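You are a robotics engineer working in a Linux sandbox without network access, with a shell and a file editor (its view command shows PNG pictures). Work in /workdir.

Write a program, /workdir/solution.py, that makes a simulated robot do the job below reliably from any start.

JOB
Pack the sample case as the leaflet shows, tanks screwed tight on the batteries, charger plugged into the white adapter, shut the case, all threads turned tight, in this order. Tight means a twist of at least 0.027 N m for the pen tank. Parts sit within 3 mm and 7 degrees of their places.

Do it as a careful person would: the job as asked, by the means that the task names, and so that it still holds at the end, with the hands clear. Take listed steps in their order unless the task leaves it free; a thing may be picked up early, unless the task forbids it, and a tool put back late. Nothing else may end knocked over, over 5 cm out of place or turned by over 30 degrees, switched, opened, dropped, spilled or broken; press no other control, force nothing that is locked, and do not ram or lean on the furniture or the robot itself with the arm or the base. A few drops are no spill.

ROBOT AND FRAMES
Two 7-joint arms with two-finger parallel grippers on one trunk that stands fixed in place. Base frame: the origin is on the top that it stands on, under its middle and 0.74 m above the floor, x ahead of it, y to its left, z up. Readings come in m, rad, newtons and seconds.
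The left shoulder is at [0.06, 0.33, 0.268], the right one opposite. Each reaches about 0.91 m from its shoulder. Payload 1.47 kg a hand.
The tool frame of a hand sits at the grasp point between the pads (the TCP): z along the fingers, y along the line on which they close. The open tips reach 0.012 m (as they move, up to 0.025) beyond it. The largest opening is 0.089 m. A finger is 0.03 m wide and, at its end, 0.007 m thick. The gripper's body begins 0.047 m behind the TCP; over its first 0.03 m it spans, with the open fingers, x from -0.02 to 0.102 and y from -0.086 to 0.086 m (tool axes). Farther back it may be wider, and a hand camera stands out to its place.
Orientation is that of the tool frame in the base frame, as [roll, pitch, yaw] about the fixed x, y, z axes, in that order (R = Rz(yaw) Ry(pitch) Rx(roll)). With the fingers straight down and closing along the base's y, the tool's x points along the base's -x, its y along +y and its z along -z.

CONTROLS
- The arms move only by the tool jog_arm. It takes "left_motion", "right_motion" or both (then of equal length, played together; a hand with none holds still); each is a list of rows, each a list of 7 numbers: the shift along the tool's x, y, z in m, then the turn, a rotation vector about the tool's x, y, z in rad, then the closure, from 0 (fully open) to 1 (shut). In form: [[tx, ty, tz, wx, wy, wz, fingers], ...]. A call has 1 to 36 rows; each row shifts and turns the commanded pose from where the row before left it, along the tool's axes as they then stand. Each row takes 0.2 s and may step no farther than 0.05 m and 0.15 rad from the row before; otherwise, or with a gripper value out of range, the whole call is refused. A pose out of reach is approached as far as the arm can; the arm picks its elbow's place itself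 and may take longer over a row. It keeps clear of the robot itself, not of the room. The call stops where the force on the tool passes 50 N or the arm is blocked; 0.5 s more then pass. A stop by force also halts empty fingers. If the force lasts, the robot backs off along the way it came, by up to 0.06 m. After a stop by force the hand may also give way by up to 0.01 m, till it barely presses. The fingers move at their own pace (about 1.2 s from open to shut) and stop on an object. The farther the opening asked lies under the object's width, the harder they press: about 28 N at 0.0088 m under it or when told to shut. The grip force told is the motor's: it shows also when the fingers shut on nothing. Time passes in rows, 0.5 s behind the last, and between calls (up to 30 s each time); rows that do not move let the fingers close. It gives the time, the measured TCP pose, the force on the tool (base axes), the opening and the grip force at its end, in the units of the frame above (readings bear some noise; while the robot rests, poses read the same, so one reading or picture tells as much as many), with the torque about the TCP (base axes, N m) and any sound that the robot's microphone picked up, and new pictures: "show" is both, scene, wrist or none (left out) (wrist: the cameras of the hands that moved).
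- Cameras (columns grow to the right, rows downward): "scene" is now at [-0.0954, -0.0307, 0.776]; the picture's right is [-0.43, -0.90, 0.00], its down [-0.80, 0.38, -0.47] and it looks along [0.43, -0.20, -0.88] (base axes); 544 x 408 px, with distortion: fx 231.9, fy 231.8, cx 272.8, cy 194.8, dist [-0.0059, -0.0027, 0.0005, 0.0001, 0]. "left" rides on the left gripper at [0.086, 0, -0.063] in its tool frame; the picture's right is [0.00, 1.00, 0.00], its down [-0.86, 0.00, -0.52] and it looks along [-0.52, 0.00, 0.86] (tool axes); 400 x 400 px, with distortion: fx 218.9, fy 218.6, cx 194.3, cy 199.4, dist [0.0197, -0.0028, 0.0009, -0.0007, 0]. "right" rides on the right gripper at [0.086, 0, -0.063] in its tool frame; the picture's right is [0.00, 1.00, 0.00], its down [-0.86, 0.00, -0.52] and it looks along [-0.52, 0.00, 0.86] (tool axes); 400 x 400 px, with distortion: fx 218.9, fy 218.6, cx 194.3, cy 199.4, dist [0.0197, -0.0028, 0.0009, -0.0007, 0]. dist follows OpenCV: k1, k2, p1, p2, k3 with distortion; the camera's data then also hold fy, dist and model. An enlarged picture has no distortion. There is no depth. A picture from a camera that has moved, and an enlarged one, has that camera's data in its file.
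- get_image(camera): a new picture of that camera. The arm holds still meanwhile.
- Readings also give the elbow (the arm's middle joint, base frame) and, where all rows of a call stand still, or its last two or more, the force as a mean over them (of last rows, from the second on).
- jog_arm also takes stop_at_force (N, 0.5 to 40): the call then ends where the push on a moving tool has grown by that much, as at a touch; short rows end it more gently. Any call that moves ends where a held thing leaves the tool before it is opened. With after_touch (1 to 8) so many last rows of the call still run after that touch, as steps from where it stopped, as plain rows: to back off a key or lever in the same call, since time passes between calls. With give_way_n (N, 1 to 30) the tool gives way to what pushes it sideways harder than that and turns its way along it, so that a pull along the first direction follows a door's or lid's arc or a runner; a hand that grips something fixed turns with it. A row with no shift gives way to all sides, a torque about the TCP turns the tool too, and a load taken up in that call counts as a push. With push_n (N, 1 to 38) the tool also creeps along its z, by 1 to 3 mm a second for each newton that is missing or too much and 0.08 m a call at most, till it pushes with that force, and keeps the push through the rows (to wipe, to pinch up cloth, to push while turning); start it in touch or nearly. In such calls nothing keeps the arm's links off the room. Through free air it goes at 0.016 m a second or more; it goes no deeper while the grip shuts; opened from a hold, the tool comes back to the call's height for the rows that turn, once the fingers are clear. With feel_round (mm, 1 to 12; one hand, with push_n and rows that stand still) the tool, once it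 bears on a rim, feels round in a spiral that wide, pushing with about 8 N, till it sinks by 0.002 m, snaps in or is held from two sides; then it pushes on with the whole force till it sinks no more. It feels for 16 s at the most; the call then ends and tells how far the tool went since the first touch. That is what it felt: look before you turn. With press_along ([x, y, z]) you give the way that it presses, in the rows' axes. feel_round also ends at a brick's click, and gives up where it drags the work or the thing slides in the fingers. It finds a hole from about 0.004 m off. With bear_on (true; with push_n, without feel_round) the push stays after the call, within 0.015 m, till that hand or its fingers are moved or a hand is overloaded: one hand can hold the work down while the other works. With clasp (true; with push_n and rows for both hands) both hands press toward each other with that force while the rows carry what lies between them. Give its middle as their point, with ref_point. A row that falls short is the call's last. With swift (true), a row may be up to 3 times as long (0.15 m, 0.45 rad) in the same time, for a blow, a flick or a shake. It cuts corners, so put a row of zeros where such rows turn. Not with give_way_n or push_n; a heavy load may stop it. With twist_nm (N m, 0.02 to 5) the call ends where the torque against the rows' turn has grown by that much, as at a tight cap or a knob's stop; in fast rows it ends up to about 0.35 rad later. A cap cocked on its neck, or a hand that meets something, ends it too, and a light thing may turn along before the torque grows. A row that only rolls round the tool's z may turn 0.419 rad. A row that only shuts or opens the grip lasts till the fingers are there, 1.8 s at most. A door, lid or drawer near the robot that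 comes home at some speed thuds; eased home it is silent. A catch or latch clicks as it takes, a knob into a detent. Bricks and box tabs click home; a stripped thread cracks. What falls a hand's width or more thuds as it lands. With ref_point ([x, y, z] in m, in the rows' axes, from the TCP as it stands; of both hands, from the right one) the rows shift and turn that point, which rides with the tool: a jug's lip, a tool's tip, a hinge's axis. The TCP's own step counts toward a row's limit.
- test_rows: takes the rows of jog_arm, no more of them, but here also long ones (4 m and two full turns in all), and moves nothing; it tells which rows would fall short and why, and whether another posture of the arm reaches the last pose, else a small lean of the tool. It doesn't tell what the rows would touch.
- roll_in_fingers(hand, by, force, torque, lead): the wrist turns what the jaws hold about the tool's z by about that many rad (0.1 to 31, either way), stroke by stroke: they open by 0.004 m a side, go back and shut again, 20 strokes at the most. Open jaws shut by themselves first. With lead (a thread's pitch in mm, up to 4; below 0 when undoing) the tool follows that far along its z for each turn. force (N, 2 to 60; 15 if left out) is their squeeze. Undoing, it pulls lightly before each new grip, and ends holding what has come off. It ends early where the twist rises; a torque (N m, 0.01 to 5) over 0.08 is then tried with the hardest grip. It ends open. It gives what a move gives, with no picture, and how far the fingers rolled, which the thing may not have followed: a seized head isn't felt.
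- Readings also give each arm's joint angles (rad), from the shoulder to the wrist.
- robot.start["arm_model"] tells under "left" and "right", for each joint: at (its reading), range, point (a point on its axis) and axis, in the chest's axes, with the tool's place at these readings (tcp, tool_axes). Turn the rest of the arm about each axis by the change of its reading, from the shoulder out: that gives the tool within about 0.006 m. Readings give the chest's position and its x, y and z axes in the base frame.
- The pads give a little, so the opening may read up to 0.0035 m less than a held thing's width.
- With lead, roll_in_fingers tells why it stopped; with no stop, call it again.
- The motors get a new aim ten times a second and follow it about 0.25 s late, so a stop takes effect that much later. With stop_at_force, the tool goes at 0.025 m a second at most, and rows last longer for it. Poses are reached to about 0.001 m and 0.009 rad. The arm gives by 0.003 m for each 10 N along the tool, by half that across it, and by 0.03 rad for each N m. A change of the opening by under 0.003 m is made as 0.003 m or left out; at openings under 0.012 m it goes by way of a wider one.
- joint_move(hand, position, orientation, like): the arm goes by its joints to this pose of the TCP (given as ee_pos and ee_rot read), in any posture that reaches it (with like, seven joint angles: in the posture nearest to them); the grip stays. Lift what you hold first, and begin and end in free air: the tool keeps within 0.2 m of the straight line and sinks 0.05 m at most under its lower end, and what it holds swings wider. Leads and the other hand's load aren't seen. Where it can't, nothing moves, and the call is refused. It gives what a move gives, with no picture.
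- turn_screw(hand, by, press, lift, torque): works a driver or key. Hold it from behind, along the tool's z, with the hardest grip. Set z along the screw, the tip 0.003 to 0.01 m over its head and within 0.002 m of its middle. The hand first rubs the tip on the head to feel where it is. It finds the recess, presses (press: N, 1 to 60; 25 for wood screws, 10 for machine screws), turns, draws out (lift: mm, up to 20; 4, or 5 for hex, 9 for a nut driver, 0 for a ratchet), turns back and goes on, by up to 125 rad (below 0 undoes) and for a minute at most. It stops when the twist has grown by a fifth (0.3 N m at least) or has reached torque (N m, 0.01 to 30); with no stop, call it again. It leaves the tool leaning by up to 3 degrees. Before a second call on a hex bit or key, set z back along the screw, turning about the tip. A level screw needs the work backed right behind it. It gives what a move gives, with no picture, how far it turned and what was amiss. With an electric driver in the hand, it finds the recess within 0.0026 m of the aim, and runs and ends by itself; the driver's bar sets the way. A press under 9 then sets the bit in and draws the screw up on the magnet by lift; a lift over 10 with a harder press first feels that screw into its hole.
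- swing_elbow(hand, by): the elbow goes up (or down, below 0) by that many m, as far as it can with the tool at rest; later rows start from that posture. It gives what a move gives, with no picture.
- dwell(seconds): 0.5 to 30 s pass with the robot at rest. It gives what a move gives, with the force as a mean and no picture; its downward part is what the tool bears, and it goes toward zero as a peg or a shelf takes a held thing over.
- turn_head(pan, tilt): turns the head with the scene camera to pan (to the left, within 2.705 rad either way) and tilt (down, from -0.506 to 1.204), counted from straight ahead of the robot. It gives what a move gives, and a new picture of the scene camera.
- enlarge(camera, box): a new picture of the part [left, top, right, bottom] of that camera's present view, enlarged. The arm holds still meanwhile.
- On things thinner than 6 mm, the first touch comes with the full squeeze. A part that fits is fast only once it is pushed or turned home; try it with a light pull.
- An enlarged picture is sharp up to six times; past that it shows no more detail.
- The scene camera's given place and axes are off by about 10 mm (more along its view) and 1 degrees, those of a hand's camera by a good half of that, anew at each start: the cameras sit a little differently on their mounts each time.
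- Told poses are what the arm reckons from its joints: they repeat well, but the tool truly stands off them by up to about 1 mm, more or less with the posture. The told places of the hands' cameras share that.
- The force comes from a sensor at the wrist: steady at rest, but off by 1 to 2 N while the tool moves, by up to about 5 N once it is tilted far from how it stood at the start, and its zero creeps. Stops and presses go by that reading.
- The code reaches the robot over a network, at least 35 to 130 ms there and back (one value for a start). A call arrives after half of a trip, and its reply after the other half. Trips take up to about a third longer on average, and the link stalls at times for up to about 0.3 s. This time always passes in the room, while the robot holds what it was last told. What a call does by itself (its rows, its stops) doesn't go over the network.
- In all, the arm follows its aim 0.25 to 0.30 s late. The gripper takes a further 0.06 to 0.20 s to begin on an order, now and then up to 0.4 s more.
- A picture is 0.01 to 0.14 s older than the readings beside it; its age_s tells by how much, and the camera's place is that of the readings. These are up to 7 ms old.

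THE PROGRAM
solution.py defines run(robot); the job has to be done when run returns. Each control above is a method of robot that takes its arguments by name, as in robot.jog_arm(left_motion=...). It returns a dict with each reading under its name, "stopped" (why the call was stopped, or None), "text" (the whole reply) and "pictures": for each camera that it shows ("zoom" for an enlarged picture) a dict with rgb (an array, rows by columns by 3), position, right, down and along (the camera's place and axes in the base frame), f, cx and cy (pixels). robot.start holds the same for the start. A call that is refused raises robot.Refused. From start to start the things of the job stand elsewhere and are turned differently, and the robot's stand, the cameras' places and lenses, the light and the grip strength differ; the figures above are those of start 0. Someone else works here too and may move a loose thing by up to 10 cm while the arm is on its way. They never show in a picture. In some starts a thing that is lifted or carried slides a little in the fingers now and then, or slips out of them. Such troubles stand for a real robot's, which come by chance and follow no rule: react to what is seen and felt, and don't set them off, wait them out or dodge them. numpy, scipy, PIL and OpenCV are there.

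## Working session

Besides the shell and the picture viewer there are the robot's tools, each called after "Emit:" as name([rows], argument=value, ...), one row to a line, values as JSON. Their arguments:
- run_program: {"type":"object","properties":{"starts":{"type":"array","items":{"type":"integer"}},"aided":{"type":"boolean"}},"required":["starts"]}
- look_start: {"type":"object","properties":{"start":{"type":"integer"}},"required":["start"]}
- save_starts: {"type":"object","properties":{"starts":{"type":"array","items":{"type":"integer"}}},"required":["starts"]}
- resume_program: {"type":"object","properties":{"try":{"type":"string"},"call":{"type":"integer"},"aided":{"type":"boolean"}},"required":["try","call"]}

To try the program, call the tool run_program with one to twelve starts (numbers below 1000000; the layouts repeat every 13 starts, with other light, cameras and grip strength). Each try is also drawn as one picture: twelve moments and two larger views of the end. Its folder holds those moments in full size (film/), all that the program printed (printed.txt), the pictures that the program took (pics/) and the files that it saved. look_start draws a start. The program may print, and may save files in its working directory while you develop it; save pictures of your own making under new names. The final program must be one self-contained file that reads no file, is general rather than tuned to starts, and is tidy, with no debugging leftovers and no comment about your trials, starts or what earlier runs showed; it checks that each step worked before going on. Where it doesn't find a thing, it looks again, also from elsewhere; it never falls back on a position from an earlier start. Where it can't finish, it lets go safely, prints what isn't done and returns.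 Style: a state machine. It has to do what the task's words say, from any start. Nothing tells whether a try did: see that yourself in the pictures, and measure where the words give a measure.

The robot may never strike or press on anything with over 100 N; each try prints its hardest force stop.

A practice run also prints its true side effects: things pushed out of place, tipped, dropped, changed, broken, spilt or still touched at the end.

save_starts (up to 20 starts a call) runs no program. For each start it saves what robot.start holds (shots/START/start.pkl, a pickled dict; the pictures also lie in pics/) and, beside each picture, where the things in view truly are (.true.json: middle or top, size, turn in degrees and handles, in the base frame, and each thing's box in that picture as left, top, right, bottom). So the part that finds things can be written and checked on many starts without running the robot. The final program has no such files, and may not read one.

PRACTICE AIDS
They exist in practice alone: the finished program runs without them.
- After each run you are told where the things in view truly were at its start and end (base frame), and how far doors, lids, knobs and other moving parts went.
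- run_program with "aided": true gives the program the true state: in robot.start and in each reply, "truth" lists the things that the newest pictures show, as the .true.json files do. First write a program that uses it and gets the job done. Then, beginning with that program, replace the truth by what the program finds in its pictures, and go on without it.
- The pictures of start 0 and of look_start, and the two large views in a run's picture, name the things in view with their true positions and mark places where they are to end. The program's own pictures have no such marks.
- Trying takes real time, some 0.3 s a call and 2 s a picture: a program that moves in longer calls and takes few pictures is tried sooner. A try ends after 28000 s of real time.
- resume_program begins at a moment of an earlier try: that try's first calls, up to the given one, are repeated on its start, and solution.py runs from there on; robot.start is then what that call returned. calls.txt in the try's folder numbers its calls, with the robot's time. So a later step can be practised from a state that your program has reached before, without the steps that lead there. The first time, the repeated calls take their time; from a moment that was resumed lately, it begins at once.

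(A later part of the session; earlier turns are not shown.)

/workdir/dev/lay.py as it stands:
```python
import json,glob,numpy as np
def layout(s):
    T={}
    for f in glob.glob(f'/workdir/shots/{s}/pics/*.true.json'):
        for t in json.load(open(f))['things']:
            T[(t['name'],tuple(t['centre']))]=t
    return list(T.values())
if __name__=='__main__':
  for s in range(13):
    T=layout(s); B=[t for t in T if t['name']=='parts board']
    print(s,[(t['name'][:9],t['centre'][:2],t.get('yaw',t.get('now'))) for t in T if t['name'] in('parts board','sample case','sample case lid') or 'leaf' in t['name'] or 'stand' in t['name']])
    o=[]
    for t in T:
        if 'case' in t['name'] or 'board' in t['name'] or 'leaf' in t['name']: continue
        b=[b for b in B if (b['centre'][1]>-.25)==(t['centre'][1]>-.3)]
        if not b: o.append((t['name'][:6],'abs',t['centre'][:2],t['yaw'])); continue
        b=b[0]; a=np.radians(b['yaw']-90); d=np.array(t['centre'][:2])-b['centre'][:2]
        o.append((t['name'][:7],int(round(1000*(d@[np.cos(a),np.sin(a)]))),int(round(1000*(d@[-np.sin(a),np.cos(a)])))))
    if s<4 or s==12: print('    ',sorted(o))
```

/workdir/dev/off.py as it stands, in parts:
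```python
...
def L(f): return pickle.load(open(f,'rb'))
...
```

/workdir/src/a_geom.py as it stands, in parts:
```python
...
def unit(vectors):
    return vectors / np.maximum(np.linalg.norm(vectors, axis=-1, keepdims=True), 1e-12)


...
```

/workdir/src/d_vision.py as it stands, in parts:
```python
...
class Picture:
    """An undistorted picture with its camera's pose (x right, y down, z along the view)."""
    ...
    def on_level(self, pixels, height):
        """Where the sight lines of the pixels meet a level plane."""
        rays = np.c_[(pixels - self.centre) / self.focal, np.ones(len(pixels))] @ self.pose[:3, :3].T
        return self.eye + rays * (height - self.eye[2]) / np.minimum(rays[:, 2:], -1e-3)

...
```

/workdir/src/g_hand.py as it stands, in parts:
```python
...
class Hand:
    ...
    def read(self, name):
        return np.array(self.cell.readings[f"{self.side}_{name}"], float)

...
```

```bash
cd /workdir && cat src/e_models.py src/f_parts.py src/g_hand.py
```

```text
# ---------------------------------------------------------------- the fingers and the case as the cameras see them

# Straight edges of a finger (mm): from and to (x, y beyond the pad's face, z beyond the tip), and the way out.
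FINGER_EDGES = [((16.05, 6.98, -14), (16.05, 6.98, -5), (1, 1, 0)), ((15.17, 2.8, -1.8), (15.17, 6.2, -1.8), (1, 0, 1)),
                ((-11, 0.06, -1.57), (10, 0.06, -1.57), (0, -1, 1)),
                ((-14.56, 0.06, -30), (-14.56, 0.06, -6), (-1, -1, 0)),
                ((7.99, 13.96, -27), (7.99, 13.96, -14), (1, 1, 0))]

FOAM_TOP = 0.026
HINGE_X = -0.0895
BOTTLE_ROWS = (13.55, -24.45, -62.5, -100.5)
PEN_ROWS = (63.55, 31.55)
COIL_ROWS = (107.55, 81.55, 55.55)
# Openings in the foam (mm; x toward the case's front, y to its left): x0, x1, y0, y1, or x, y and radius.
POCKETS = ([(x - 7.72, x + 7.72, -113.4, 32.4) for x in PEN_ROWS]
           + [(12.5, 80.5, -66.5, -38.5), (14.35, 40.75, 88.75, 110.35), (17.05, 38.05, 50.7, 88.75),
              (3.55, 51.55, 60.55, 82.55), (-33.75, 0.3, 46.85, 68.3), (-75.25, -33.75, 41.9, 73.3),
              (-39.5, -17.5, -119.6, 34.55)]
           + [(-50.9, -7.7, y - 10.25, y + 10.25) for y in BOTTLE_ROWS]
           + [(-71.25, -50.9, y - 8, y + 8) for y in BOTTLE_ROWS])
ROUND_POCKETS = [(63.5, y, 6.67) for y in COIL_ROWS] + [(-50.5, 100.6, 16.7)]


def finger_outline(opening):
    pieces = []
    for (start, end, out), sign in itertools.product(FINGER_EDGES, (1, -1)):
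        points, tangents = along((np.array([start, end]) * MM + (0, opening / 2, finger_tip(opening))) * (1, sign, 1), MM)
        pieces.append((points, tangents, np.tile(np.multiply(out, (1, sign, 1)), (len(points), 1))))
    points, tangents, out = (np.concatenate(column) for column in zip(*pieces))

    def outline(picture, pose):
        across = unit(np.cross(tangents, points - apply(inv(pose), picture.eye)))
        keep = picture.shows(picture.pixels(apply(pose, points)))
        return points[keep], across[keep], np.sign((across * out).sum(1))[keep]
    return outline


def in_pockets(points, grown=0.0):
    """In how many of the foam's openings each point of the case lies."""
    x, y = points[..., 0] / MM, points[..., 1] / MM
    return (sum((x > x0 - grown) & (x < x1 + grown) & (y > y0 - grown) & (y < y1 + grown) for x0, x1, y0, y1 in POCKETS)
            + sum(np.hypot(x - cx, y - cy) < radius + grown for cx, cy, radius in ROUND_POCKETS))


def pocket_rims():
    """Points on the rims of the openings, and the way from each onto the foam."""
    rims = [along(np.array([(x0, y0, 0), (x1, y0, 0), (x1, y1, 0), (x0, y1, 0)]) * MM, 2.5 * MM, True)
            for x0, x1, y0, y1 in POCKETS]
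    rims += [along(np.c_[x + radius * np.cos(SIDES), y + radius * np.sin(SIDES), 0 * SIDES] * MM, 2 * MM, True)
             for x, y, radius in ROUND_POCKETS]
    points, tangents = (np.concatenate(column) for column in zip(*rims))
    out = np.cross(tangents, UP)
    keep = np.all([(in_pockets(points + MM * (out + side * tangents)) == 0)
                   & (in_pockets(points + MM * (side * tangents - out)) > 0) for side in (-1.2, 1.2)], 0)
    border, way = along(np.array([(-85.4, -122.4, 0), (84.5, -122.4, 0), (84.5, 121.6, 0), (-85.4, 121.6, 0)]) * MM, 4 * MM)
    return np.vstack([points[keep], border]), np.vstack([out[keep], np.cross(UP, way)])


RIM_POINTS, RIM_OUT = pocket_rims()


def case_outline(hidden):
    def outline(picture, pose):
        placed = apply(pose, RIM_POINTS)
        keep = picture.shows(picture.pixels(placed), 3) & ~hidden(picture.eye, placed)
        return RIM_POINTS[keep], RIM_OUT[keep], np.ones(keep.sum())
    return outline


# ---------------------------------------------------------------- the parts

UPRIGHT = turn(y=-90 * DEG)


def placed_at(x, y, z, yaw):
    """A pose from millimetres and degrees."""
    return shift(x * MM, y * MM, z * MM) @ turn(z=yaw * DEG)


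@dataclass
class Grip:
    """A pose of the tool in a part's frame, and the width between the pads there."""
    pose: np.ndarray
    width: float


def grips(width, *ways, base=np.eye(4)):
    """Grips from above on something that lies along x, each with the camera toward either end.

    A way is (place of the finger's middle along x, depth of its lowest point under the axis, lean of the hand's top
    toward +x) in mm and degrees. The camera sees the part best from the side that the hand leans away from.
    """
    found = []
    for flip in (1, -1):
        for place, depth, lean in ways:
            side, lean = flip * (1 if lean <= 0 else -1), lean * DEG
            height = 4 + 12 * abs(np.sin(lean)) - 4 * np.cos(lean) - depth
            pose = shift(place * MM, 0, height * MM) @ pointing_down(np.pi * (side < 0), lean * side)
            found.append(Grip(base @ pose @ shift(z=-finger_tip(width * MM)), width * MM))
    return found


def top_grips(width, height, ways, headings):
    """Grips on an upright round part, the fingers' lowest point at this height."""
    return [grip for way in ways for yaw in headings
            for grip in grips(width, way, base=shift(height * MM) @ inv(UPRIGHT) @ turn(z=yaw * DEG))[:1]]


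@dataclass(eq=False)
class Part:
    """A thing to pack: its seat in the case's frame, and where it was last seen."""
    name: str
    shape: Shape
    grips: list
    seat: np.ndarray = None
    is_round: bool = True
    pose: np.ndarray = None
    packed: bool = False


def make_parts():
    battery = grips(14, (-15.5, 6, -25), (-14, 7, -35), (-33.5, 4.5, 25), (-34, 6, 35))
    bottle = grips(19, (28.5, 5, -30), (28, 4, -25), (29.5, 6, -35), (30.5, 6, -45))
    parts = [Part(f"{colour} battery", battery_shape(colour), battery, placed_at(x, -31, -0.75, 90))
             for colour, x in zip(("white", "purple"), PEN_ROWS)]
    parts += [Part(f"tank {number}", TANK, grips(14, (10.5, 5, 20))) for number in (1, 2)]
    parts += [Part("car adapter", CAR_ADAPTER, grips(19.6, (45.5, 5, -25), (46.5, 5, -35)), placed_at(27.55, 109.55, 1.7, -90)),
              Part("adapter", ADAPTER, grips(30, (18, 5, -30), (15, 5, -45)), placed_at(-34.5, 57.6, 0.6, 180), False),
              Part("charger", CHARGER, grips(20, (-9, 4, -45), (-9, 4, -35)), placed_at(-34.5, 57.6, 0.6, 180), False)]
    parts += [Part(f"{colour} bottle", bottle_shape(colour), bottle, placed_at(-8.5, y, -0.2, 180))
              for colour, y in zip(("red", "yellow", "green", "brown"), BOTTLE_ROWS)]
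    parts += [Part("tin", TIN, top_grips(31.6, 8.5, [(6, 0, -15), (6, 0, -25)], (180, 90, -90, 0)),
                   placed_at(-50.5, 100.6, -6.7, 0) @ UPRIGHT)]
    parts += [Part(f"coil {number}", COIL, top_grips(12, 10, [(0, 0, 0)], (90, -90)), placed_at(63.5, y, -7.7, 0) @ UPRIGHT)
              for number, y in enumerate(COIL_ROWS, 1)]
    return {part.name: part for part in parts}


# ---------------------------------------------------------------- one hand

class Hand:
    """An arm with its gripper and camera, and the part that it holds."""

    def __init__(self, cell, side):
        self.cell, self.side = cell, side
        self.arm = Arm(cell.readings, side)
        view = cell.readings["pictures"][side]
        self.mount = inv(self.tool) @ frame(view["position"], view["right"], view["along"])
        self.focal, self.centre, self.width = view["f"], np.array([view["cx"], view["cy"]]), len(view["rgb"])
        self.aim, self.closure = self.tool, 0.0
        self.part = self.hold = None

    def read(self, name):
        return np.array(self.cell.readings[f"{self.side}_{name}"], float)

    @property
    def tool(self):
        pose = shift(*self.read("ee_pos"))
        pose[:3, :3] = Rotation.from_euler("xyz", self.read("ee_rot")).as_matrix()
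        return pose

    @property
    def opening(self):
        return float(self.read("grip_width"))

    @property
    def other(self):
        return self.cell.hands["left" if self.side == "right" else "right"]

    def load(self, shape=None, hold=None):
        """Balls round a held shape (by default the part now held), in the tool frame."""
        if shape is None and self.part is None:
            return np.zeros((0, 4))
        balls = (shape or self.part.shape).balls()
        return np.c_[apply(self.hold if hold is None else hold, balls[:, :3]), balls[:, 3]]

    def balls(self, joints=None, opening=None):
        riders = np.vstack([BODY_BALLS * MM, finger_balls(opening or self.opening), self.load()])
        return self.arm.balls(self.read("joint angles") if joints is None else joints, riders)

    def planner(self, opening=None, load=None, others=None):
        return Planner(self.arm, self.read("joint angles"), opening or self.opening,
                       self.load() if load is None else load, self.cell.obstacles(), others or self.other.balls())

    def act(self, control, **arguments):
        """A control that moves this arm; gives why it stopped early, if it did."""
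        reply = self.cell.call(control, **arguments)
        short = [text for name, text in reply.items() if "out of reach" in name]
        if reply["stopped"] or short:
            self.aim = self.tool
        if short:
            raise Trouble(f"the {self.side} hand is out of reach: {short[0]}")
        return reply["stopped"]

    def jog(self, rows, **options):
        return self.act("jog_arm", **{f"{self.side}_motion": [[*map(float, row), self.closure] for row in rows]}, **options)

    def glide(self, goal, speed=0.12, **options):
        """A straight move; gives why it stopped early, if it did."""
        start, change = self.aim, offset(self.aim, goal)
        count = int(max(np.linalg.norm(change[:3]) / (0.2 * speed), np.linalg.norm(change[3:]) / 0.12)) + 1
        poses = [nudge(start, change * step / count) for step in range(count + 1)]
        rows = [offset(np.eye(4), inv(before) @ after) for before, after in zip(poses, poses[1:])]
        self.aim = goal
        for first in range(0, count, 36):
            stopped = self.jog(rows[first:first + 36], **options)
            if stopped:
                return stopped
        return None

    def move(self, goal, speed=0.12):
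        """A straight move through free air."""
        stopped = self.glide(goal, speed)
        if stopped:
            raise Trouble(f"the {self.side} hand was stopped: {stopped}")

    def settle(self, goal, point, tolerance=0.3 * MM):
        """A straight move, corrected until a point of the tool lies across the vertical where it should."""
        self.move(goal)
        for attempt in range(6):
            error = apply(goal, point) - apply(self.tool, point)
            if np.linalg.norm(error * (1, 1, 0.5)) < tolerance * (1 + 0.15 * attempt):
                break
            self.move(shift(*0.7 * error) @ self.aim)

    def travel(self, goal, joints):
        """Go to a pose in a chosen posture, round everything that is in the way."""
        path = self.planner().route(joints)
        if path is None:
            raise Trouble(f"no free way for the {self.side} hand")
        stops = []
        for start, end in zip([self.read("joint angles")] + path, path):
            stops += list(np.linspace(start, end, int(np.abs((end - start) * (1, 1, 1, 1, 1, 1, 0.5)).max() / 0.7) + 2)[1:])
        for stop in stops:
            pose = goal if stop is stops[-1] else self.arm.tool(stop)
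            angles = Rotation.from_matrix(pose[:3, :3]).as_euler("xyz")
            stopped = self.act("joint_move", hand=self.side, position=pose[:3, 3].tolist(), orientation=angles.tolist(),
                               like=stop.tolist())
            if stopped:
                raise Trouble(f"the {self.side} hand was stopped: {stopped}")
            self.aim = pose

    def reach(self, choices):
        """Go to the first pose of the first choice whose further poses can then be reached in straight moves."""
        for poses in choices:
            planner = self.planner()
            for _, joints in planner.postures(poses, WORK_MARGIN)[:3]:
                if planner.route(joints) is not None:
                    self.travel(poses[0], joints)
                    return poses
        raise Trouble(f"the {self.side} hand finds no free posture")

    def open_to(self, opening):
        self.closure = float(np.clip(1 - opening / FULL_OPENING, 0, 1))
        self.jog([np.zeros(6)])

    def viewing(self, point, distance, yaw, slant=0.0):
        """The pose from which the camera looks at a point, slanted from the vertical toward the heading yaw."""
        camera = shift(*point) @ turn(z=yaw) @ turn(y=slant) @ frame(distance * UP, (0, -1, 0), -UP)
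        return camera @ inv(self.mount)

    def look(self, points=None, margin=0.0):
        """An enlarged picture of the points with a margin round them, or the whole view."""
        camera, low, size = self.tool @ self.mount, np.zeros(2), self.width
        if points is not None:
            local = apply(inv(camera), points)
            local[:, 2] = np.maximum(local[:, 2], 0.03)
            pixels = np.clip(self.centre + self.focal * local[:, :2] / local[:, 2:], 0, self.width)
            size = np.ptp(pixels, axis=0).max() + 2 * margin * self.focal / local[:, 2].mean()
            size = int(np.clip(size, self.width / 6 + 1, self.width))
            low = np.clip((pixels.min(0) + pixels.max(0) - size) / 2, 0, self.width - size)
        left, top = map(int, low)
        shot = self.cell.call("enlarge", camera=self.side, box=[left, top, left + size, top + size])["pictures"]["zoom"]
        return Picture(shot, self.tool @ self.mount)

    def calibrate(self):
        """Find how the camera really sits, from the edges of its own fingers, shut and open."""
        nominal, tool, views = self.mount, np.eye(4), []
        for opening, sides, margin in ((0.014, [(1, -1)], 0.02), (FULL_OPENING, [(1,), (-1,)], 0.008)):
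            self.open_to(opening)
            for signs in sides:
                corners = [(x, sign * (self.opening / 2 + y), finger_tip(self.opening) - z)
                           for sign in signs for x in (-0.016, 0.016) for y in (0, 0.012) for z in (0, 0.025)]
                picture = self.look(apply(self.tool, corners), margin)
                picture.pose, picture.eye = nominal, nominal[:3, 3]
                views.append((picture, finger_outline(self.opening)))
            if len(views) == 1:
                moves = np.eye(6)[:3] * 2 * MM
                score = contrast_score(picture, *views[0][1](picture, tool), 1.2 * MM)
                tool = search(score, lattice(tool, moves, (10, 10, 10)), moves)[0][0]
            tool, share = fit(views, tool, [10 * MM] * 3 + [0.008] * 3, 1.5 * MM, prior=np.eye(4))
            if share < 0.7:
                self.mount = nominal
                raise Trouble(f"the {self.side} camera does not make out its fingers")
            self.mount = inv(tool) @ nominal

    def hides(self, eye, points):
        return hidden_by_fingers(self.tool, self.opening, eye, points)
```

```bash
cd /workdir && cat src/h_cell.py dev/probe.py dev/e2.py dev/off.py dev/dv.py
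```

```text
# ---------------------------------------------------------------- the work cell

HOVER = 0.035
PLAY = 0.004
PARKING = {"left": (0.33, 0.24, 0.16), "right": (0.33, -0.72, 0.16)}


class Cell:
    """The robot, its hands and what is known of the case and the parts."""

    def __init__(self, robot):
        self.robot, self.readings = robot, dict(robot.start)
        self.hands = {side: Hand(self, side) for side in ("left", "right")}
        self.parts = make_parts()
        self.case, self.lid_angle = None, 98 * DEG

    def call(self, control, **arguments):
        try:
            reply = getattr(self.robot, control)(**arguments)
        except self.robot.Refused as refusal:
            raise Trouble(f"{control} was refused: {refusal}") from refusal
        self.readings.update(reply)
        return reply

    def lid(self, angle):
        """The lid's frame: from the hinge, x along it and z out through its top."""
        return self.case @ shift(HINGE_X) @ turn(y=-angle)

    def obstacles(self):
        if self.case is None:
            return ROOM + [(shift(0.2, -0.24, 0.1), (0.1, 0.18, 0.112))]
        return ROOM + [(self.lid(self.lid_angle) @ shift(0.09, 0, 0.011), (0.093, 0.126, 0.014))]

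    def park(self, hand):
        place = np.array(PARKING[hand.side])
        if np.linalg.norm(hand.tool[:3, 3] - place) > 0.05:
            outward = heading(place - hand.arm.base)
            hand.reach([shift(*place) @ pointing_down(outward + yaw * DEG, -30 * DEG)] for yaw in (0, 40, -40))

    def hidden_by_parts(self, eye, points):
        """Which sight lines pass through or close by a packed or a held part."""
        things = [(part.shape, self.case @ part.seat) for part in self.parts.values() if part.packed]
        things += [(hand.part.shape, hand.tool @ hand.hold) for hand in self.hands.values() if hand.part]
        rays, hidden = unit(points - eye), np.zeros(len(points), bool)
        for shape, pose in things:
            balls = shape.balls()
            gaps = np.linalg.norm(np.cross(rays[:, None], apply(pose, balls[:, :3]) - eye), axis=-1) - balls[:, 3]
            hidden |= gaps.min(1) < 2 * MM
        return hidden

    def measure_case(self, hand, picture):
        outline = case_outline(lambda eye, points: self.hidden_by_parts(eye, points)
                               | hidden_by_fingers(hand.tool, hand.opening, eye, points, 3 * MM))
        level = shift(*self.case[:2, 3], FOAM_TOP) @ turn(z=heading(self.case[:3, 0]))
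        moves = np.eye(6)[[0, 1, 5]] * [[2 * MM], [2 * MM], [DEG]]
        start = search(contrast_score(picture, *outline(picture, level), 1.5 * MM), lattice(level, moves, (5, 5, 3)), moves)[0][0]
        case, share = fit([(picture, outline)], start, [0.01, 0.01, 0.001, 0.003, 0.003, 0.1], 2 * MM)
        if share < 0.6:
            raise Trouble("the case is not where it was")
        self.case = case

    def measure_resting(self, hand, picture, part):
        outline = shape_outline(part.shape, hand.hides)
        pose, share = fit([(picture, outline)], part.pose, [3 * MM, 3 * MM, 0.4 * MM, 0.01, 0.01, 0.05], 2.5 * MM,
                          pivot=part.shape.middle)
        part.pose = pose

    def measure_held(self, hand, picture):
        part, tool = hand.part, hand.tool
        outline = shape_outline(part.shape, hand.hides)
        pose, share = fit([(picture, outline)], tool @ hand.hold, [MM, 0.3 * MM, 0.5 * MM, 0.005, 0.02, 0.005], 2 * MM,
                          tool[:3, :3], pivot=apply(inv(hand.hold), (0, 0, 0.02)))
        hand.hold = inv(tool) @ pose

    def corners(self, part, pose):
        return apply(pose, part.shape.corners.reshape(-1, 3))

    def choose(self, part, sides):
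        options = []
        for rank, grip in enumerate(part.grips):
            for side in sides:
                hand = self.hands[side]
                far = np.array([[9.0, 9, 9]]), np.zeros(1)
                total = 0.1 * rank
                for pose, load in ((part.pose, None), (self.case @ part.seat, hand.load(part.shape, inv(grip.pose)))):
                    tool = pose @ grip.pose
                    found = hand.planner(grip.width + 2 * PLAY, load, far).postures([raised(tool, HOVER), tool], WORK_MARGIN)
                    total += found[0][0] if found else np.inf
                options.append((total, hand, grip))
            if min(option[0] for option in options) < 2.2 + 0.3 * rank:
                break
        total, hand, grip = min(options, key=lambda option: option[0])
        if np.isinf(total):
            raise Trouble(f"no grip suits the {part.name}")
        return hand, grip

    def pick(self, hand, part, grip):
        hand.open_to(grip.width + 0.03)
        tool = part.pose @ grip.pose
        hand.reach([[raised(tool, HOVER)]])
        self.measure_resting(hand, hand.look(self.corners(part, part.pose), 0.012), part)
        hand.open_to(grip.width + 2 * PLAY)
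        tool = part.pose @ grip.pose
        hand.settle(raised(tool, 0.008), (0, 0, 0.02), 0.6 * MM)
        if hand.glide(raised(hand.aim, -0.008), stop_at_force=6):
            raise Trouble(f"the fingers met something beside the {part.name}")
        hand.open_to(0)
        hand.part, hand.hold = part, inv(hand.tool) @ part.pose
        hand.hold[1, 3] = inv(grip.pose)[1, 3]
        hand.look(self.corners(part, part.pose), 0.008)
        hand.move(raised(hand.aim, HOVER), 0.06)

    def place(self, hand):
        part = hand.part
        tool = self.case @ part.seat @ inv(hand.hold)
        hand.reach([[raised(tool, HOVER), tool]])
        picture = hand.look(np.vstack([self.corners(part, hand.tool @ hand.hold), self.corners(part, self.case @ part.seat)]), 0.03)
        self.measure_case(hand, picture)
        self.measure_held(hand, picture)
        tool = self.case @ part.seat @ inv(hand.hold)
        middle = apply(hand.hold, part.shape.middle)
        height = FOAM_TOP - self.corners(part, self.case @ part.seat)[:, 2].min() + 1.5 * MM
        hand.settle(raised(tool, height), middle)
        hand.glide(raised(hand.aim, -height - MM), 0.015, stop_at_force=4)
        self.note("seat error", (apply(hand.tool, middle) - apply(tool, middle)) / MM, hand.read("wrist_force"))
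        hand.open_to(hand.opening + 0.006)
        hand.part, part.packed, part.pose = None, True, self.case @ part.seat
        hand.move(raised(hand.aim, HOVER), 0.06)
        hand.open_to(0.06)
        hand.look(self.corners(part, part.pose), 0.02)


import pickle as _pk, sys as _sys, time as _tm, traceback as _tb
np.set_printoptions(precision=2,suppress=True,linewidth=170)
_log=dict(n=0,cell=None,t0=_tm.time())
def _note(self,*a): print('   ',*a)
Cell.note=_note
_call=Cell.call
def _c(self,control,**k):
    r=_call(self,control,**k); _log['cell']=self; _log['calls']=_log.get('calls',0)+1
    if control=='enlarge': _log['shot']=r['pictures']['zoom']; _log['truth']=r.get('truth')
    if r.get('stopped'): print('    [%d] stop %s: %s'%(_log['calls'],control,r['stopped'][:150]))
    for x in r:
        if 'sound' in x or 'heard' in x or 'micro' in x: print('    [%d] %s: %s'%(_log['calls'],x,r[x]))
    return r
Cell.call=_c
_look=Hand.look
def _l(self,*a,**k):
    p=_look(self,*a,**k); _log['n']+=1; c=self.cell; p.n=_log['n']
    _pk.dump(dict(shot=_log['shot'],pose=p.pose,side=self.side,tool=self.tool,opening=self.opening,case=c.case,truth=_log['truth'],by=_sys._getframe(1).f_code.co_name,
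      job=_log.get('job'),held={s:(h.part.name,h.hold,h.tool) for s,h in c.hands.items() if h.part},parts={n:(q.pose,q.packed) for n,q in c.parts.items()},call=_log['calls']),open('v%03d.pkl'%_log['n'],'wb'))
    return p
Hand.look=_l
_fit=fit
def fit(views,pose,spread,reach,axes=np.eye(3),prior=None,pivot=(0,0,0)):
    T,q=_fit(views,pose,spread,reach,axes,prior,pivot); e=offset((pose if prior is None else prior)@shift(*pivot),T@shift(*pivot))
    print('    fit v%03d %s'%(getattr(views[-1][0],'n',0),_sys._getframe(1).f_code.co_name),e[:3]@axes*1000,e[3:]@axes/DEG,'%.2f'%q)
    return T,q
def _truth(things,cell):
    names={'white pen battery':'white battery','purple pen battery':'purple battery','cherry sample bottle':'red bottle','menthol sample bottle':'green bottle','tobacco sample bottle':'brown bottle','vanilla sample bottle':'yellow bottle','white mains adapter':'adapter','car adapter':'car adapter','seal tin':'tin','plug-in charger':'charger'}
    for t in things or []:
        c=shift(*t['centre'])
        if t['name']=='sample case' and cell.case is None: cell.case=shift(*t['centre'][:2],FOAM_TOP)@turn(z=(t['yaw']-90)*DEG)
        n=names.get(t['name'])
        for key,pre,k in(('pen tank','tank',2),('spare coil','coil',3)):
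            if t['name'].startswith(key):
                ps=[cell.parts[f'{pre} {i+1}'] for i in range(k)]
                if not any(p.pose is not None and np.linalg.norm(apply(p.pose,p.shape.middle)-c[:3,3])<.01 for p in ps): n=next((p.name for p in ps if p.pose is None),None)
        if n and cell.parts[n].pose is None:
            p=cell.parts[n]; a=t['yaw']+(90 if n in('adapter','charger','car adapter') else -90)
            p.pose=c@turn(z=a*DEG)@(UPRIGHT if t['tilt']<45 else np.eye(4))@shift(-p.shape.middle[0])
def run(robot):
    c=Cell(robot); Lh,Rh=c.hands['left'],c.hands['right']
    for h in(Rh,Lh): c.park(h); h.calibrate()
    for h,pts in((Lh,[(0.26,0.05)]),(Rh,[(0.24,-0.56),(0.29,-0.25)])):
        h.open_to(FULL_OPENING)
        for x,y in pts:
            h.reach([h.viewing((x,y,0.02),0.36,D*DEG,S*DEG)] for S in(10,20) for D in(0,-20,20)); p=h.look(np.array([[x+a,y+b,0.02] for a in(-.19,.19) for b in(-.19,.19)])); _truth(_log['truth'],c)
        if h is Lh:
            for yaw,sl in((20,50),(55,45)):
                h.reach([h.viewing((0.02,0,0.08),d,(yaw-a)*DEG,(sl-b)*DEG)] for a in(0,10,20) for b in(0,10) for d in(.35,.42)); h.look(np.array([[a,b,z] for a in(-.05,.1) for b in(-.06,.06) for z in(0,.2)]),.01)
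            c.park(h)
    c.measure_case(Rh,p)
    Rh.reach([[Rh.viewing(apply(c.case,(-0.07,0.03,0.1)),0.3,heading(c.case[:3,0])+a*DEG,55*DEG)] for a in(25,0)]); Rh.look(apply(c.lid(c.lid_angle),[(x,y,0) for x in(0,.19) for y in(-.13,.13)]),.01)
    print('missing',[n for n,p in c.parts.items() if p.pose is None])
    for n in ['white battery','car adapter','red bottle','yellow bottle','green bottle','brown bottle','tin','coil 1','coil 2','coil 3']:
        p=c.parts[n]; _log['job']=n
        if p.pose is None: continue
        try:
            h,g=c.choose(p,['right'] if p.pose[1,3]<-.3 else['left','right']); print(n,h.side,[k for k,x in enumerate(p.grips) if x is g],'call',_log['calls'],'t %.0f'%(_tm.time()-_log['t0']))
            c.park(h.other); c.pick(h,p,g); c.note('opening',h.opening/MM,h.read('finger_force')); c.place(h)
        except Trouble as e:
            print('TROUBLE',n,e)
            if any(h.part for h in c.hands.values()): break
    c.park(Lh); Rh.open_to(FULL_OPENING); Rh.reach([Rh.viewing(apply(c.case,(0,0,0)),0.25,heading(c.case[:3,0]),S*DEG)] for S in(15,25)); Rh.look(apply(c.case,RIM_POINTS),.01)
    for t in _log['truth']:
        d=apply(inv(c.case),t['centre'])*1000
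        if abs(d[0])<90 and abs(d[1])<125: print(t['name'],d,t.get('yaw'),t.get('tilt'))
import os; os.environ['OMP_NUM_THREADS']='1'; os.environ['OPENBLAS_NUM_THREADS']='1'
import glob,pickle,time,sys,json
sys.path.insert(0,'/workdir/dev')
exec(''.join(open(f).read() for f in sorted(glob.glob('/workdir/src/*.py'))))
np.set_printoptions(precision=4,suppress=True,linewidth=170)
from lay import layout
def L(f): return pickle.load(open(f,'rb'))
OFF={'pen tank':None,'plug-in charger':(-16,-75,90),'white mains adapter':(-90,-75,90),'seal tin':(60,55,90),'car adapter':(-95,24,180),
 'purple pen battery':(55,31,90+90),'white pen battery':(105,31,180),'cherry sample bottle':(-56,30,270),'menthol sample bottle':(-56,80,270),'tobacco sample bottle':(-56,-20,270),'vanilla sample bottle':(-56,-70,270)}
def truth(s):
    T=layout(s%13); o={}
    for t in T:
        if t['name']=='sample case': o['case']=shift(*t['centre'][:2],0.026)@turn(z=(t['yaw']-90)*DEG)
        if OFF.get(t['name']):
            x,y,a=OFF[t['name']]; o['R' if t['centre'][1]<-.3 else 'L']=shift(*t['centre'][:2])@turn(z=(t['yaw']-a)*DEG)@shift(-x*MM,-y*MM)
    return o
exec(open('/workdir/dev/off.py').read())
from PIL import Image
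A0=np.arctan2(0.518,0.8555); MNT=shift(0.086,0,-0.063); MNT[:3,:3]=np.array([[0,1,0],[-np.cos(A0),0,-np.sin(A0)],[-np.sin(A0),0,np.cos(A0)]]).T
def toolof(st,h):
    T=shift(*st[h+'_ee_pos']); T[:3,:3]=Rotation.from_euler('xyz',st[h+'_ee_rot']).as_matrix(); return T
def draw(rgb,pic,items,k=2,txt=''):
    im=cv2.resize((255*(rgb/255.)**0.7).astype(np.uint8),None,fx=k,fy=k,interpolation=cv2.INTER_CUBIC)
    for P,c in items:
        for u in (pic.pixels(P)+.5)*k-.5:
            if 0<=u[0]<im.shape[1]-1 and 0<=u[1]<im.shape[0]-1: im[int(round(u[1])),int(round(u[0]))]=c; cv2.circle(im,(int(u[0]*16),int(u[1]*16)),10,c,-1,cv2.LINE_AA,4)
    cv2.putText(im,txt,(4,14),0,.5,(255,255,0)); return im
def sheet(ims,cols,out='/workdir/pics/m1.png'):
    h=max(i.shape[0] for i in ims); w=max(i.shape[1] for i in ims); W=np.zeros((h*((len(ims)+cols-1)//cols),w*min(cols,len(ims)),3),np.uint8)
    for k,i in enumerate(ims): W[k//cols*h:k//cols*h+i.shape[0],k%cols*w:k%cols*w+i.shape[1]]=i
    Image.fromarray(W).save(out)
def mm(x,y,z,yaw): return shift(x*MM,y*MM,z*MM)@turn(z=yaw*DEG)
def oldpic(f,s,h):
    d=L(f); T=toolof(d['st'],h)
    return d,Picture(d['pic'],T@L('/workdir/dev/ms.pkl')[s,h]),T
```

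```bash
cd /workdir && ls runs runs/011 runs/011/* | head -80; cat runs/011/printed.txt | head -60; tail -8 runs/011/calls.txt | cut -c1-400; cat dev/lay.py; ls . shots pics | head -100
```

```text
runs:
002_start1
003_start0
004_start0
005_start0
006_start0
007_start0
008_start0
008_start3
008_start7
009_start0
010_start3
011_start3
import json,glob,numpy as np
def layout(s):
    T={}
    for f in glob.glob(f'/workdir/shots/{s}/pics/*.true.json'):
        for t in json.load(open(f))['things']:
            T[(t['name'],tuple(t['centre']))]=t
    return list(T.values())
if __name__=='__main__':
  for s in range(13):
    T=layout(s); B=[t for t in T if t['name']=='parts board']
    print(s,[(t['name'][:9],t['centre'][:2],t.get('yaw',t.get('now'))) for t in T if t['name'] in('parts board','sample case','sample case lid') or 'leaf' in t['name'] or 'stand' in t['name']])
    o=[]
    for t in T:
        if 'case' in t['name'] or 'board' in t['name'] or 'leaf' in t['name']: continue
        b=[b for b in B if (b['centre'][1]>-.25)==(t['centre'][1]>-.3)]
        if not b: o.append((t['name'][:6],'abs',t['centre'][:2],t['yaw'])); continue
        b=b[0]; a=np.radians(b['yaw']-90); d=np.array(t['centre'][:2])-b['centre'][:2]
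        o.append((t['name'][:7],int(round(1000*(d@[np.cos(a),np.sin(a)]))),int(round(1000*(d@[-np.sin(a),np.cos(a)])))))
    if s<4 or s==12: print('    ',sorted(o))
.:
__pycache__
dev
pics
runs
shots
solution.py
src
start0

pics:
all_scene.png
m1.png
m2.png
m3.png

shots:
0
1
10
11
12
2
3
4
5
6
7
8
9ls: cannot access 'runs/011': No such file or directory
ls: cannot access 'runs/011/*': No such file or directory
cat: runs/011/printed.txt: No such file or directory
tail: cannot open 'runs/011/calls.txt' for reading: No such file or directory
```

View /workdir/start0/pics/000_scene.png

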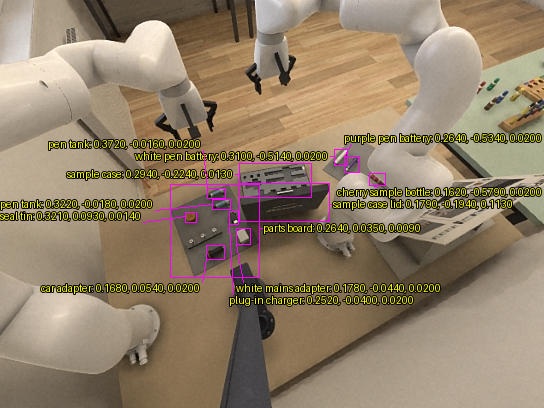

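```bash
cd /workdir && ls runs/011_start3 runs/011_start3/pics; cat runs/011_start3/printed.txt | head -60; tail -8 runs/011_start3/calls.txt | cut -c1-600; cat dev/mont.py
```

```text
runs/011_start3:
calls.txt
film
film.png
pics
printed.txt
solution.py
v001.pkl
v002.pkl
v003.pkl
v004.pkl
v005.pkl
v006.pkl
v007.pkl
v008.pkl
v009.pkl
v010.pkl

runs/011_start3/pics:
000_left.json
000_left.png
000_right.json
000_right.png
000_scene.json
000_scene.png
006_zoom.json
006_zoom.png
008_zoom.json
008_zoom.png
009_zoom.json
009_zoom.png
016_zoom.json
016_zoom.png
018_zoom.json
018_zoom.png
019_zoom.json
019_zoom.png
022_zoom.json
022_zoom.png
025_zoom.json
025_zoom.png
027_zoom.json
027_zoom.png
034_zoom.json
034_zoom.png
    fit v001 calibrate [2.52 1.93 7.6 ] [0.08 0.18 0.01] 1.00
    fit v003 calibrate [2.45 1.92 7.65] [-0.04  0.33 -0.06] 1.00
    fit v004 calibrate [-1.11  4.2   0.21] [ 0.42 -0.07 -0.03] 1.00
    fit v006 calibrate [-1.07  4.2   0.13] [ 0.35  0.19 -0.09] 1.00
    [30] stop joint_move: stopped (right hand): the arm was blocked (forearm on something outside); the commanded pose is now the measured one
Traceback (most recent call last):
  File "solution.py", line 1052, in run
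    h.reach([h.viewing((x,y,0.02),0.36,D*DEG,S*DEG)] for S in(10,20) for D in(0,-20,20)); p=h.look(np.array([[x+a,y+b,0.02] for a in(-.19,.19) for b in(-.19,.19)])); _truth(_log['truth'],c)
    ~~~~~~~^^^^^^^^^^^^^^^^^^^^^^^^^^^^^^^^^^^^^^^^^^^^^^^^^^^^^^^^^^^^^^^^^^^^^^^^^^^^^
  File "solution.py", line 823, in reach
    self.travel(poses[0], joints)
    ~~~~~~~~~~~^^^^^^^^^^^^^^^^^^
  File "solution.py", line 814, in travel
    raise Trouble(f"the {self.side} hand was stopped: {stopped}")
<run_path>.Trouble: the right hand was stopped: stopped (right hand): the arm was blocked (forearm on something outside); the commanded pose is now the measured one
23 26.0 s enlarge
24 27.6 s joint_move
25 29.1 s joint_move
26 30.1 s jog_arm
27 32.6 s joint_move
28 34.3 s joint_move
29 34.4 s enlarge
30 36.8 s joint_move
import sys,pickle,numpy as np
from PIL import Image, ImageDraw
def load(f):
    if f.endswith('.pkl'):
        d=pickle.load(open(f,'rb')); return Image.fromarray((d['pic'] if 'pic' in d else d)['rgb'])
    return Image.open(f).convert('RGB')
def mont(files,out,cols=3,scale=1.0,rot=0):
    ims=[load(f).rotate(rot,expand=True) for f in files]
    ims=[i.resize((int(i.width*scale),int(i.height*scale)),Image.LANCZOS) for i in ims]
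    w=max(i.width for i in ims);h=max(i.height for i in ims)
    W=Image.new('RGB',(w*min(cols,len(ims)),h*((len(ims)+cols-1)//cols)))
    for k,i in enumerate(ims):
        ImageDraw.Draw(i).text((3,3),files[k].split('/')[-1],fill=(255,255,0))
        W.paste(i,((k%cols)*w,(k//cols)*h))
    W.save(out)
if __name__=='__main__':
    mont(sys.argv[5:],sys.argv[1],int(sys.argv[2]),float(sys.argv[3]),int(sys.argv[4]))
```

```bash
cd /workdir && python3 dev/mont.py pics/m1.png 2 1.4 0 runs/011_start3/pics/022_zoom.png runs/011_start3/pics/025_zoom.png runs/011_start3/pics/027_zoom.png runs/011_start3/pics/034_zoom.png; cat runs/011_start3/calls.txt | cut -c1-100; ls runs/011_start3/film
```

```text
1 1.6 s joint_move
2 3.1 s joint_move
3 5.4 s joint_move
4 7.5 s jog_arm
5 7.6 s enlarge
6 9.6 s jog_arm
7 9.8 s enlarge
8 10.0 s enlarge
9 12.1 s joint_move
10 14.1 s joint_move
11 16.2 s joint_move
12 18.1 s jog_arm
13 18.2 s enlarge
14 20.2 s jog_arm
15 20.3 s enlarge
16 20.4 s enlarge
17 21.3 s jog_arm
18 22.9 s joint_move
19 23.0 s enlarge
20 24.5 s joint_move
21 24.6 s enlarge
22 25.9 s joint_move
23 26.0 s enlarge
24 27.6 s joint_move
25 29.1 s joint_move
26 30.1 s jog_arm
27 32.6 s joint_move
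28 34.3 s joint_move
29 34.4 s enlarge
30 36.8 s joint_move
00_0s.png
01_5s.png
02_5s.png
03_12s.png
04_18s.png
05_18s.png
06_24s.png
07_24s.png
08_30s.png
09_37s.png
10_37s.png
11_37s.png
```

View /workdir/pics/m1.png

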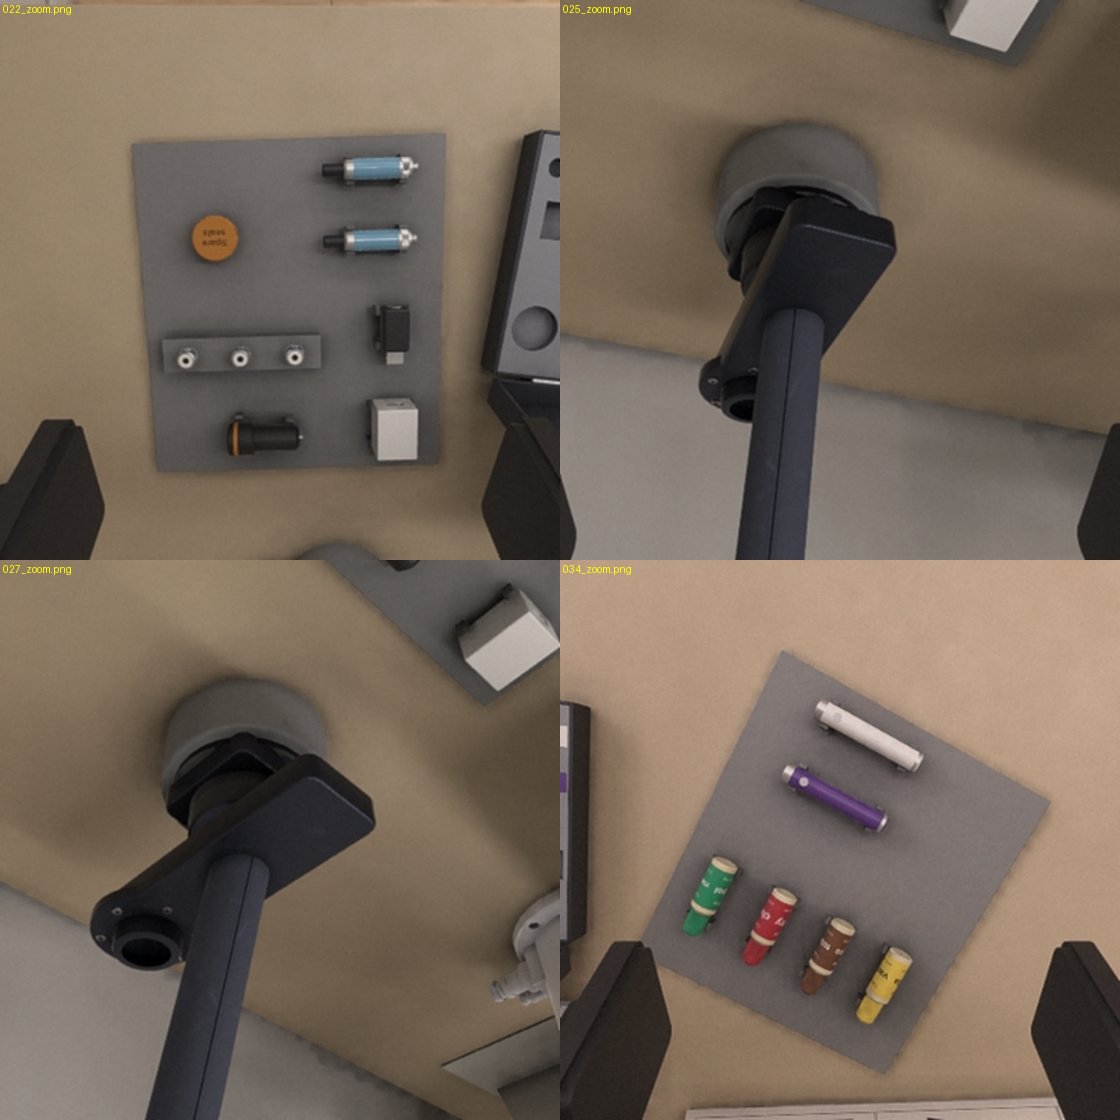

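```bash
cd /workdir && cat > dev/t8.py <<'E'
exec(open('/workdir/dev/dv.py').read())
def P(f):
    d=L(f); return d,Picture(d['shot'],d['pose'])
d8,p8=P('runs/011_start3/v008.pkl'); d9,p9=P('runs/011_start3/v009.pkl')
a=lambda *u: (np.array(u,float)-(560,0))/1.4
b=lambda *u: (np.array(u,float)-(0,560))/1.4
print(p8.eye,p9.eye)
print('back edge',p8.on_level(np.array([a(560,335),a(1120,425)]),0),p9.on_level(np.array([b(0,883),b(400,1075)]),0))
def tri(u,v):
    A=[];B=[]
    for p,w in((p8,u),(p9,v)):
        r=unit(p.on_level(w[None],0)[0]-p.eye); M=np.eye(3)-np.outer(r,r); A.append(M); B.append(M@p.eye)
    x=np.linalg.lstsq(np.vstack(A),np.concatenate(B),rcond=None)[0]; return x,np.linalg.norm(np.vstack(A)@x-np.concatenate(B))
print('plate corner1',tri(a(808,224),b(316,783)),'corner2',tri(a(890,248),b(372,822)))
print('knob',tri(a(742,403),b(143,948)))
print('foot front',p8.on_level(np.array([a(796,125)]),0),p9.on_level(np.array([b(245,680)]),0))
print('stalk foot',tri(a(793,310),b(245,858)))
print('stalk dir',p8.on_level(np.array([a(772,559)]),0.25),p9.on_level(np.array([b(178,1119)]),0.25))
print('leaflet foot',p9.on_level(np.array([b(443,1065)]),0))
E
python3 dev/t8.py; python3 dev/mont.py pics/m1.png 2 1.0 0 runs/011_start3/film/08_30s.png runs/011_start3/film/11_37s.png
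```

```text
[0.2715 0.0921 0.3057] [0.2296 0.2108 0.3772]
back edge [[-0.2327  0.1323  0.    ]
 [-0.2061 -0.4291  0.    ]] [[-0.2302  0.0375  0.    ]
 [-0.2099 -0.4253  0.    ]]
plate corner1 (array([0.0705, 0.0186, 0.1043]), np.float64(0.0014032790797713418)) corner2 (array([ 0.0728, -0.0205,  0.1071]), np.float64(0.0006532492416404359))
knob (array([-0.0727,  0.008 ,  0.122 ]), np.float64(0.002425851661203168))
foot front [[0.0448 0.0173 0.    ]] [[0.0345 0.0341 0.    ]]
stalk foot (array([0.0059, 0.0039, 0.1037]), np.float64(6.307639410117725e-05))
stalk dir [[0.0783 0.0329 0.25  ]] [[-0.0013  0.0288  0.25  ]]
leaflet foot [[-0.1651 -0.4395  0.    ]]
```

View /workdir/pics/m1.png

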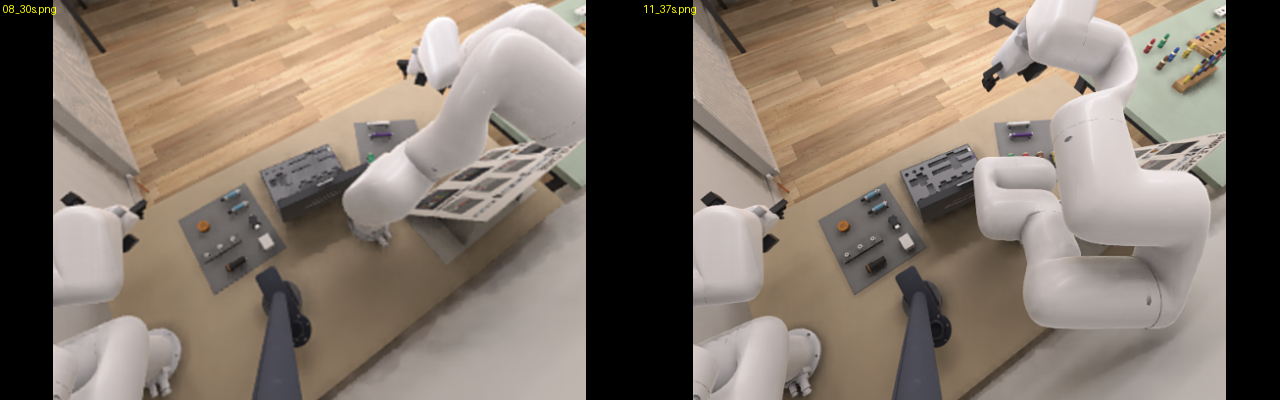

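```bash
cd /workdir && cat >> dev/t8.py <<'E'
f=np.array([0.0059,0.0039,0.1037]); n1=np.cross(p8.eye-f,np.array([0.0783,0.0329,0.25])-f); n2=np.cross(p9.eye-f,np.array([-0.0013,0.0288,0.25])-f); d=unit(np.cross(n1,n2)); print('stalk',d/d[2])
for s in range(13):
    print(s,[(t['name'],t['centre'],t.get('yaw')) for t in layout(s) if 'leaf' in t['name'] or 'stand' in t['name']][:2])
E
python3 dev/t8.py | tail -14
```

```text
stalk [-0.3868 -0.058   1.    ]
0 []
1 []
2 []
3 []
4 []
5 []
6 []
7 [('sample case leaflet', [-0.051, -0.613, 0.133], 87.0)]
8 []
9 [('sample case leaflet', [-0.047, -0.612, 0.133], 86.0)]
10 []
11 [('sample case leaflet', [-0.03, -0.624, 0.133], 89.0)]
12 [('sample case leaflet', [-0.089, -0.665, 0.133], 96.0)]
```

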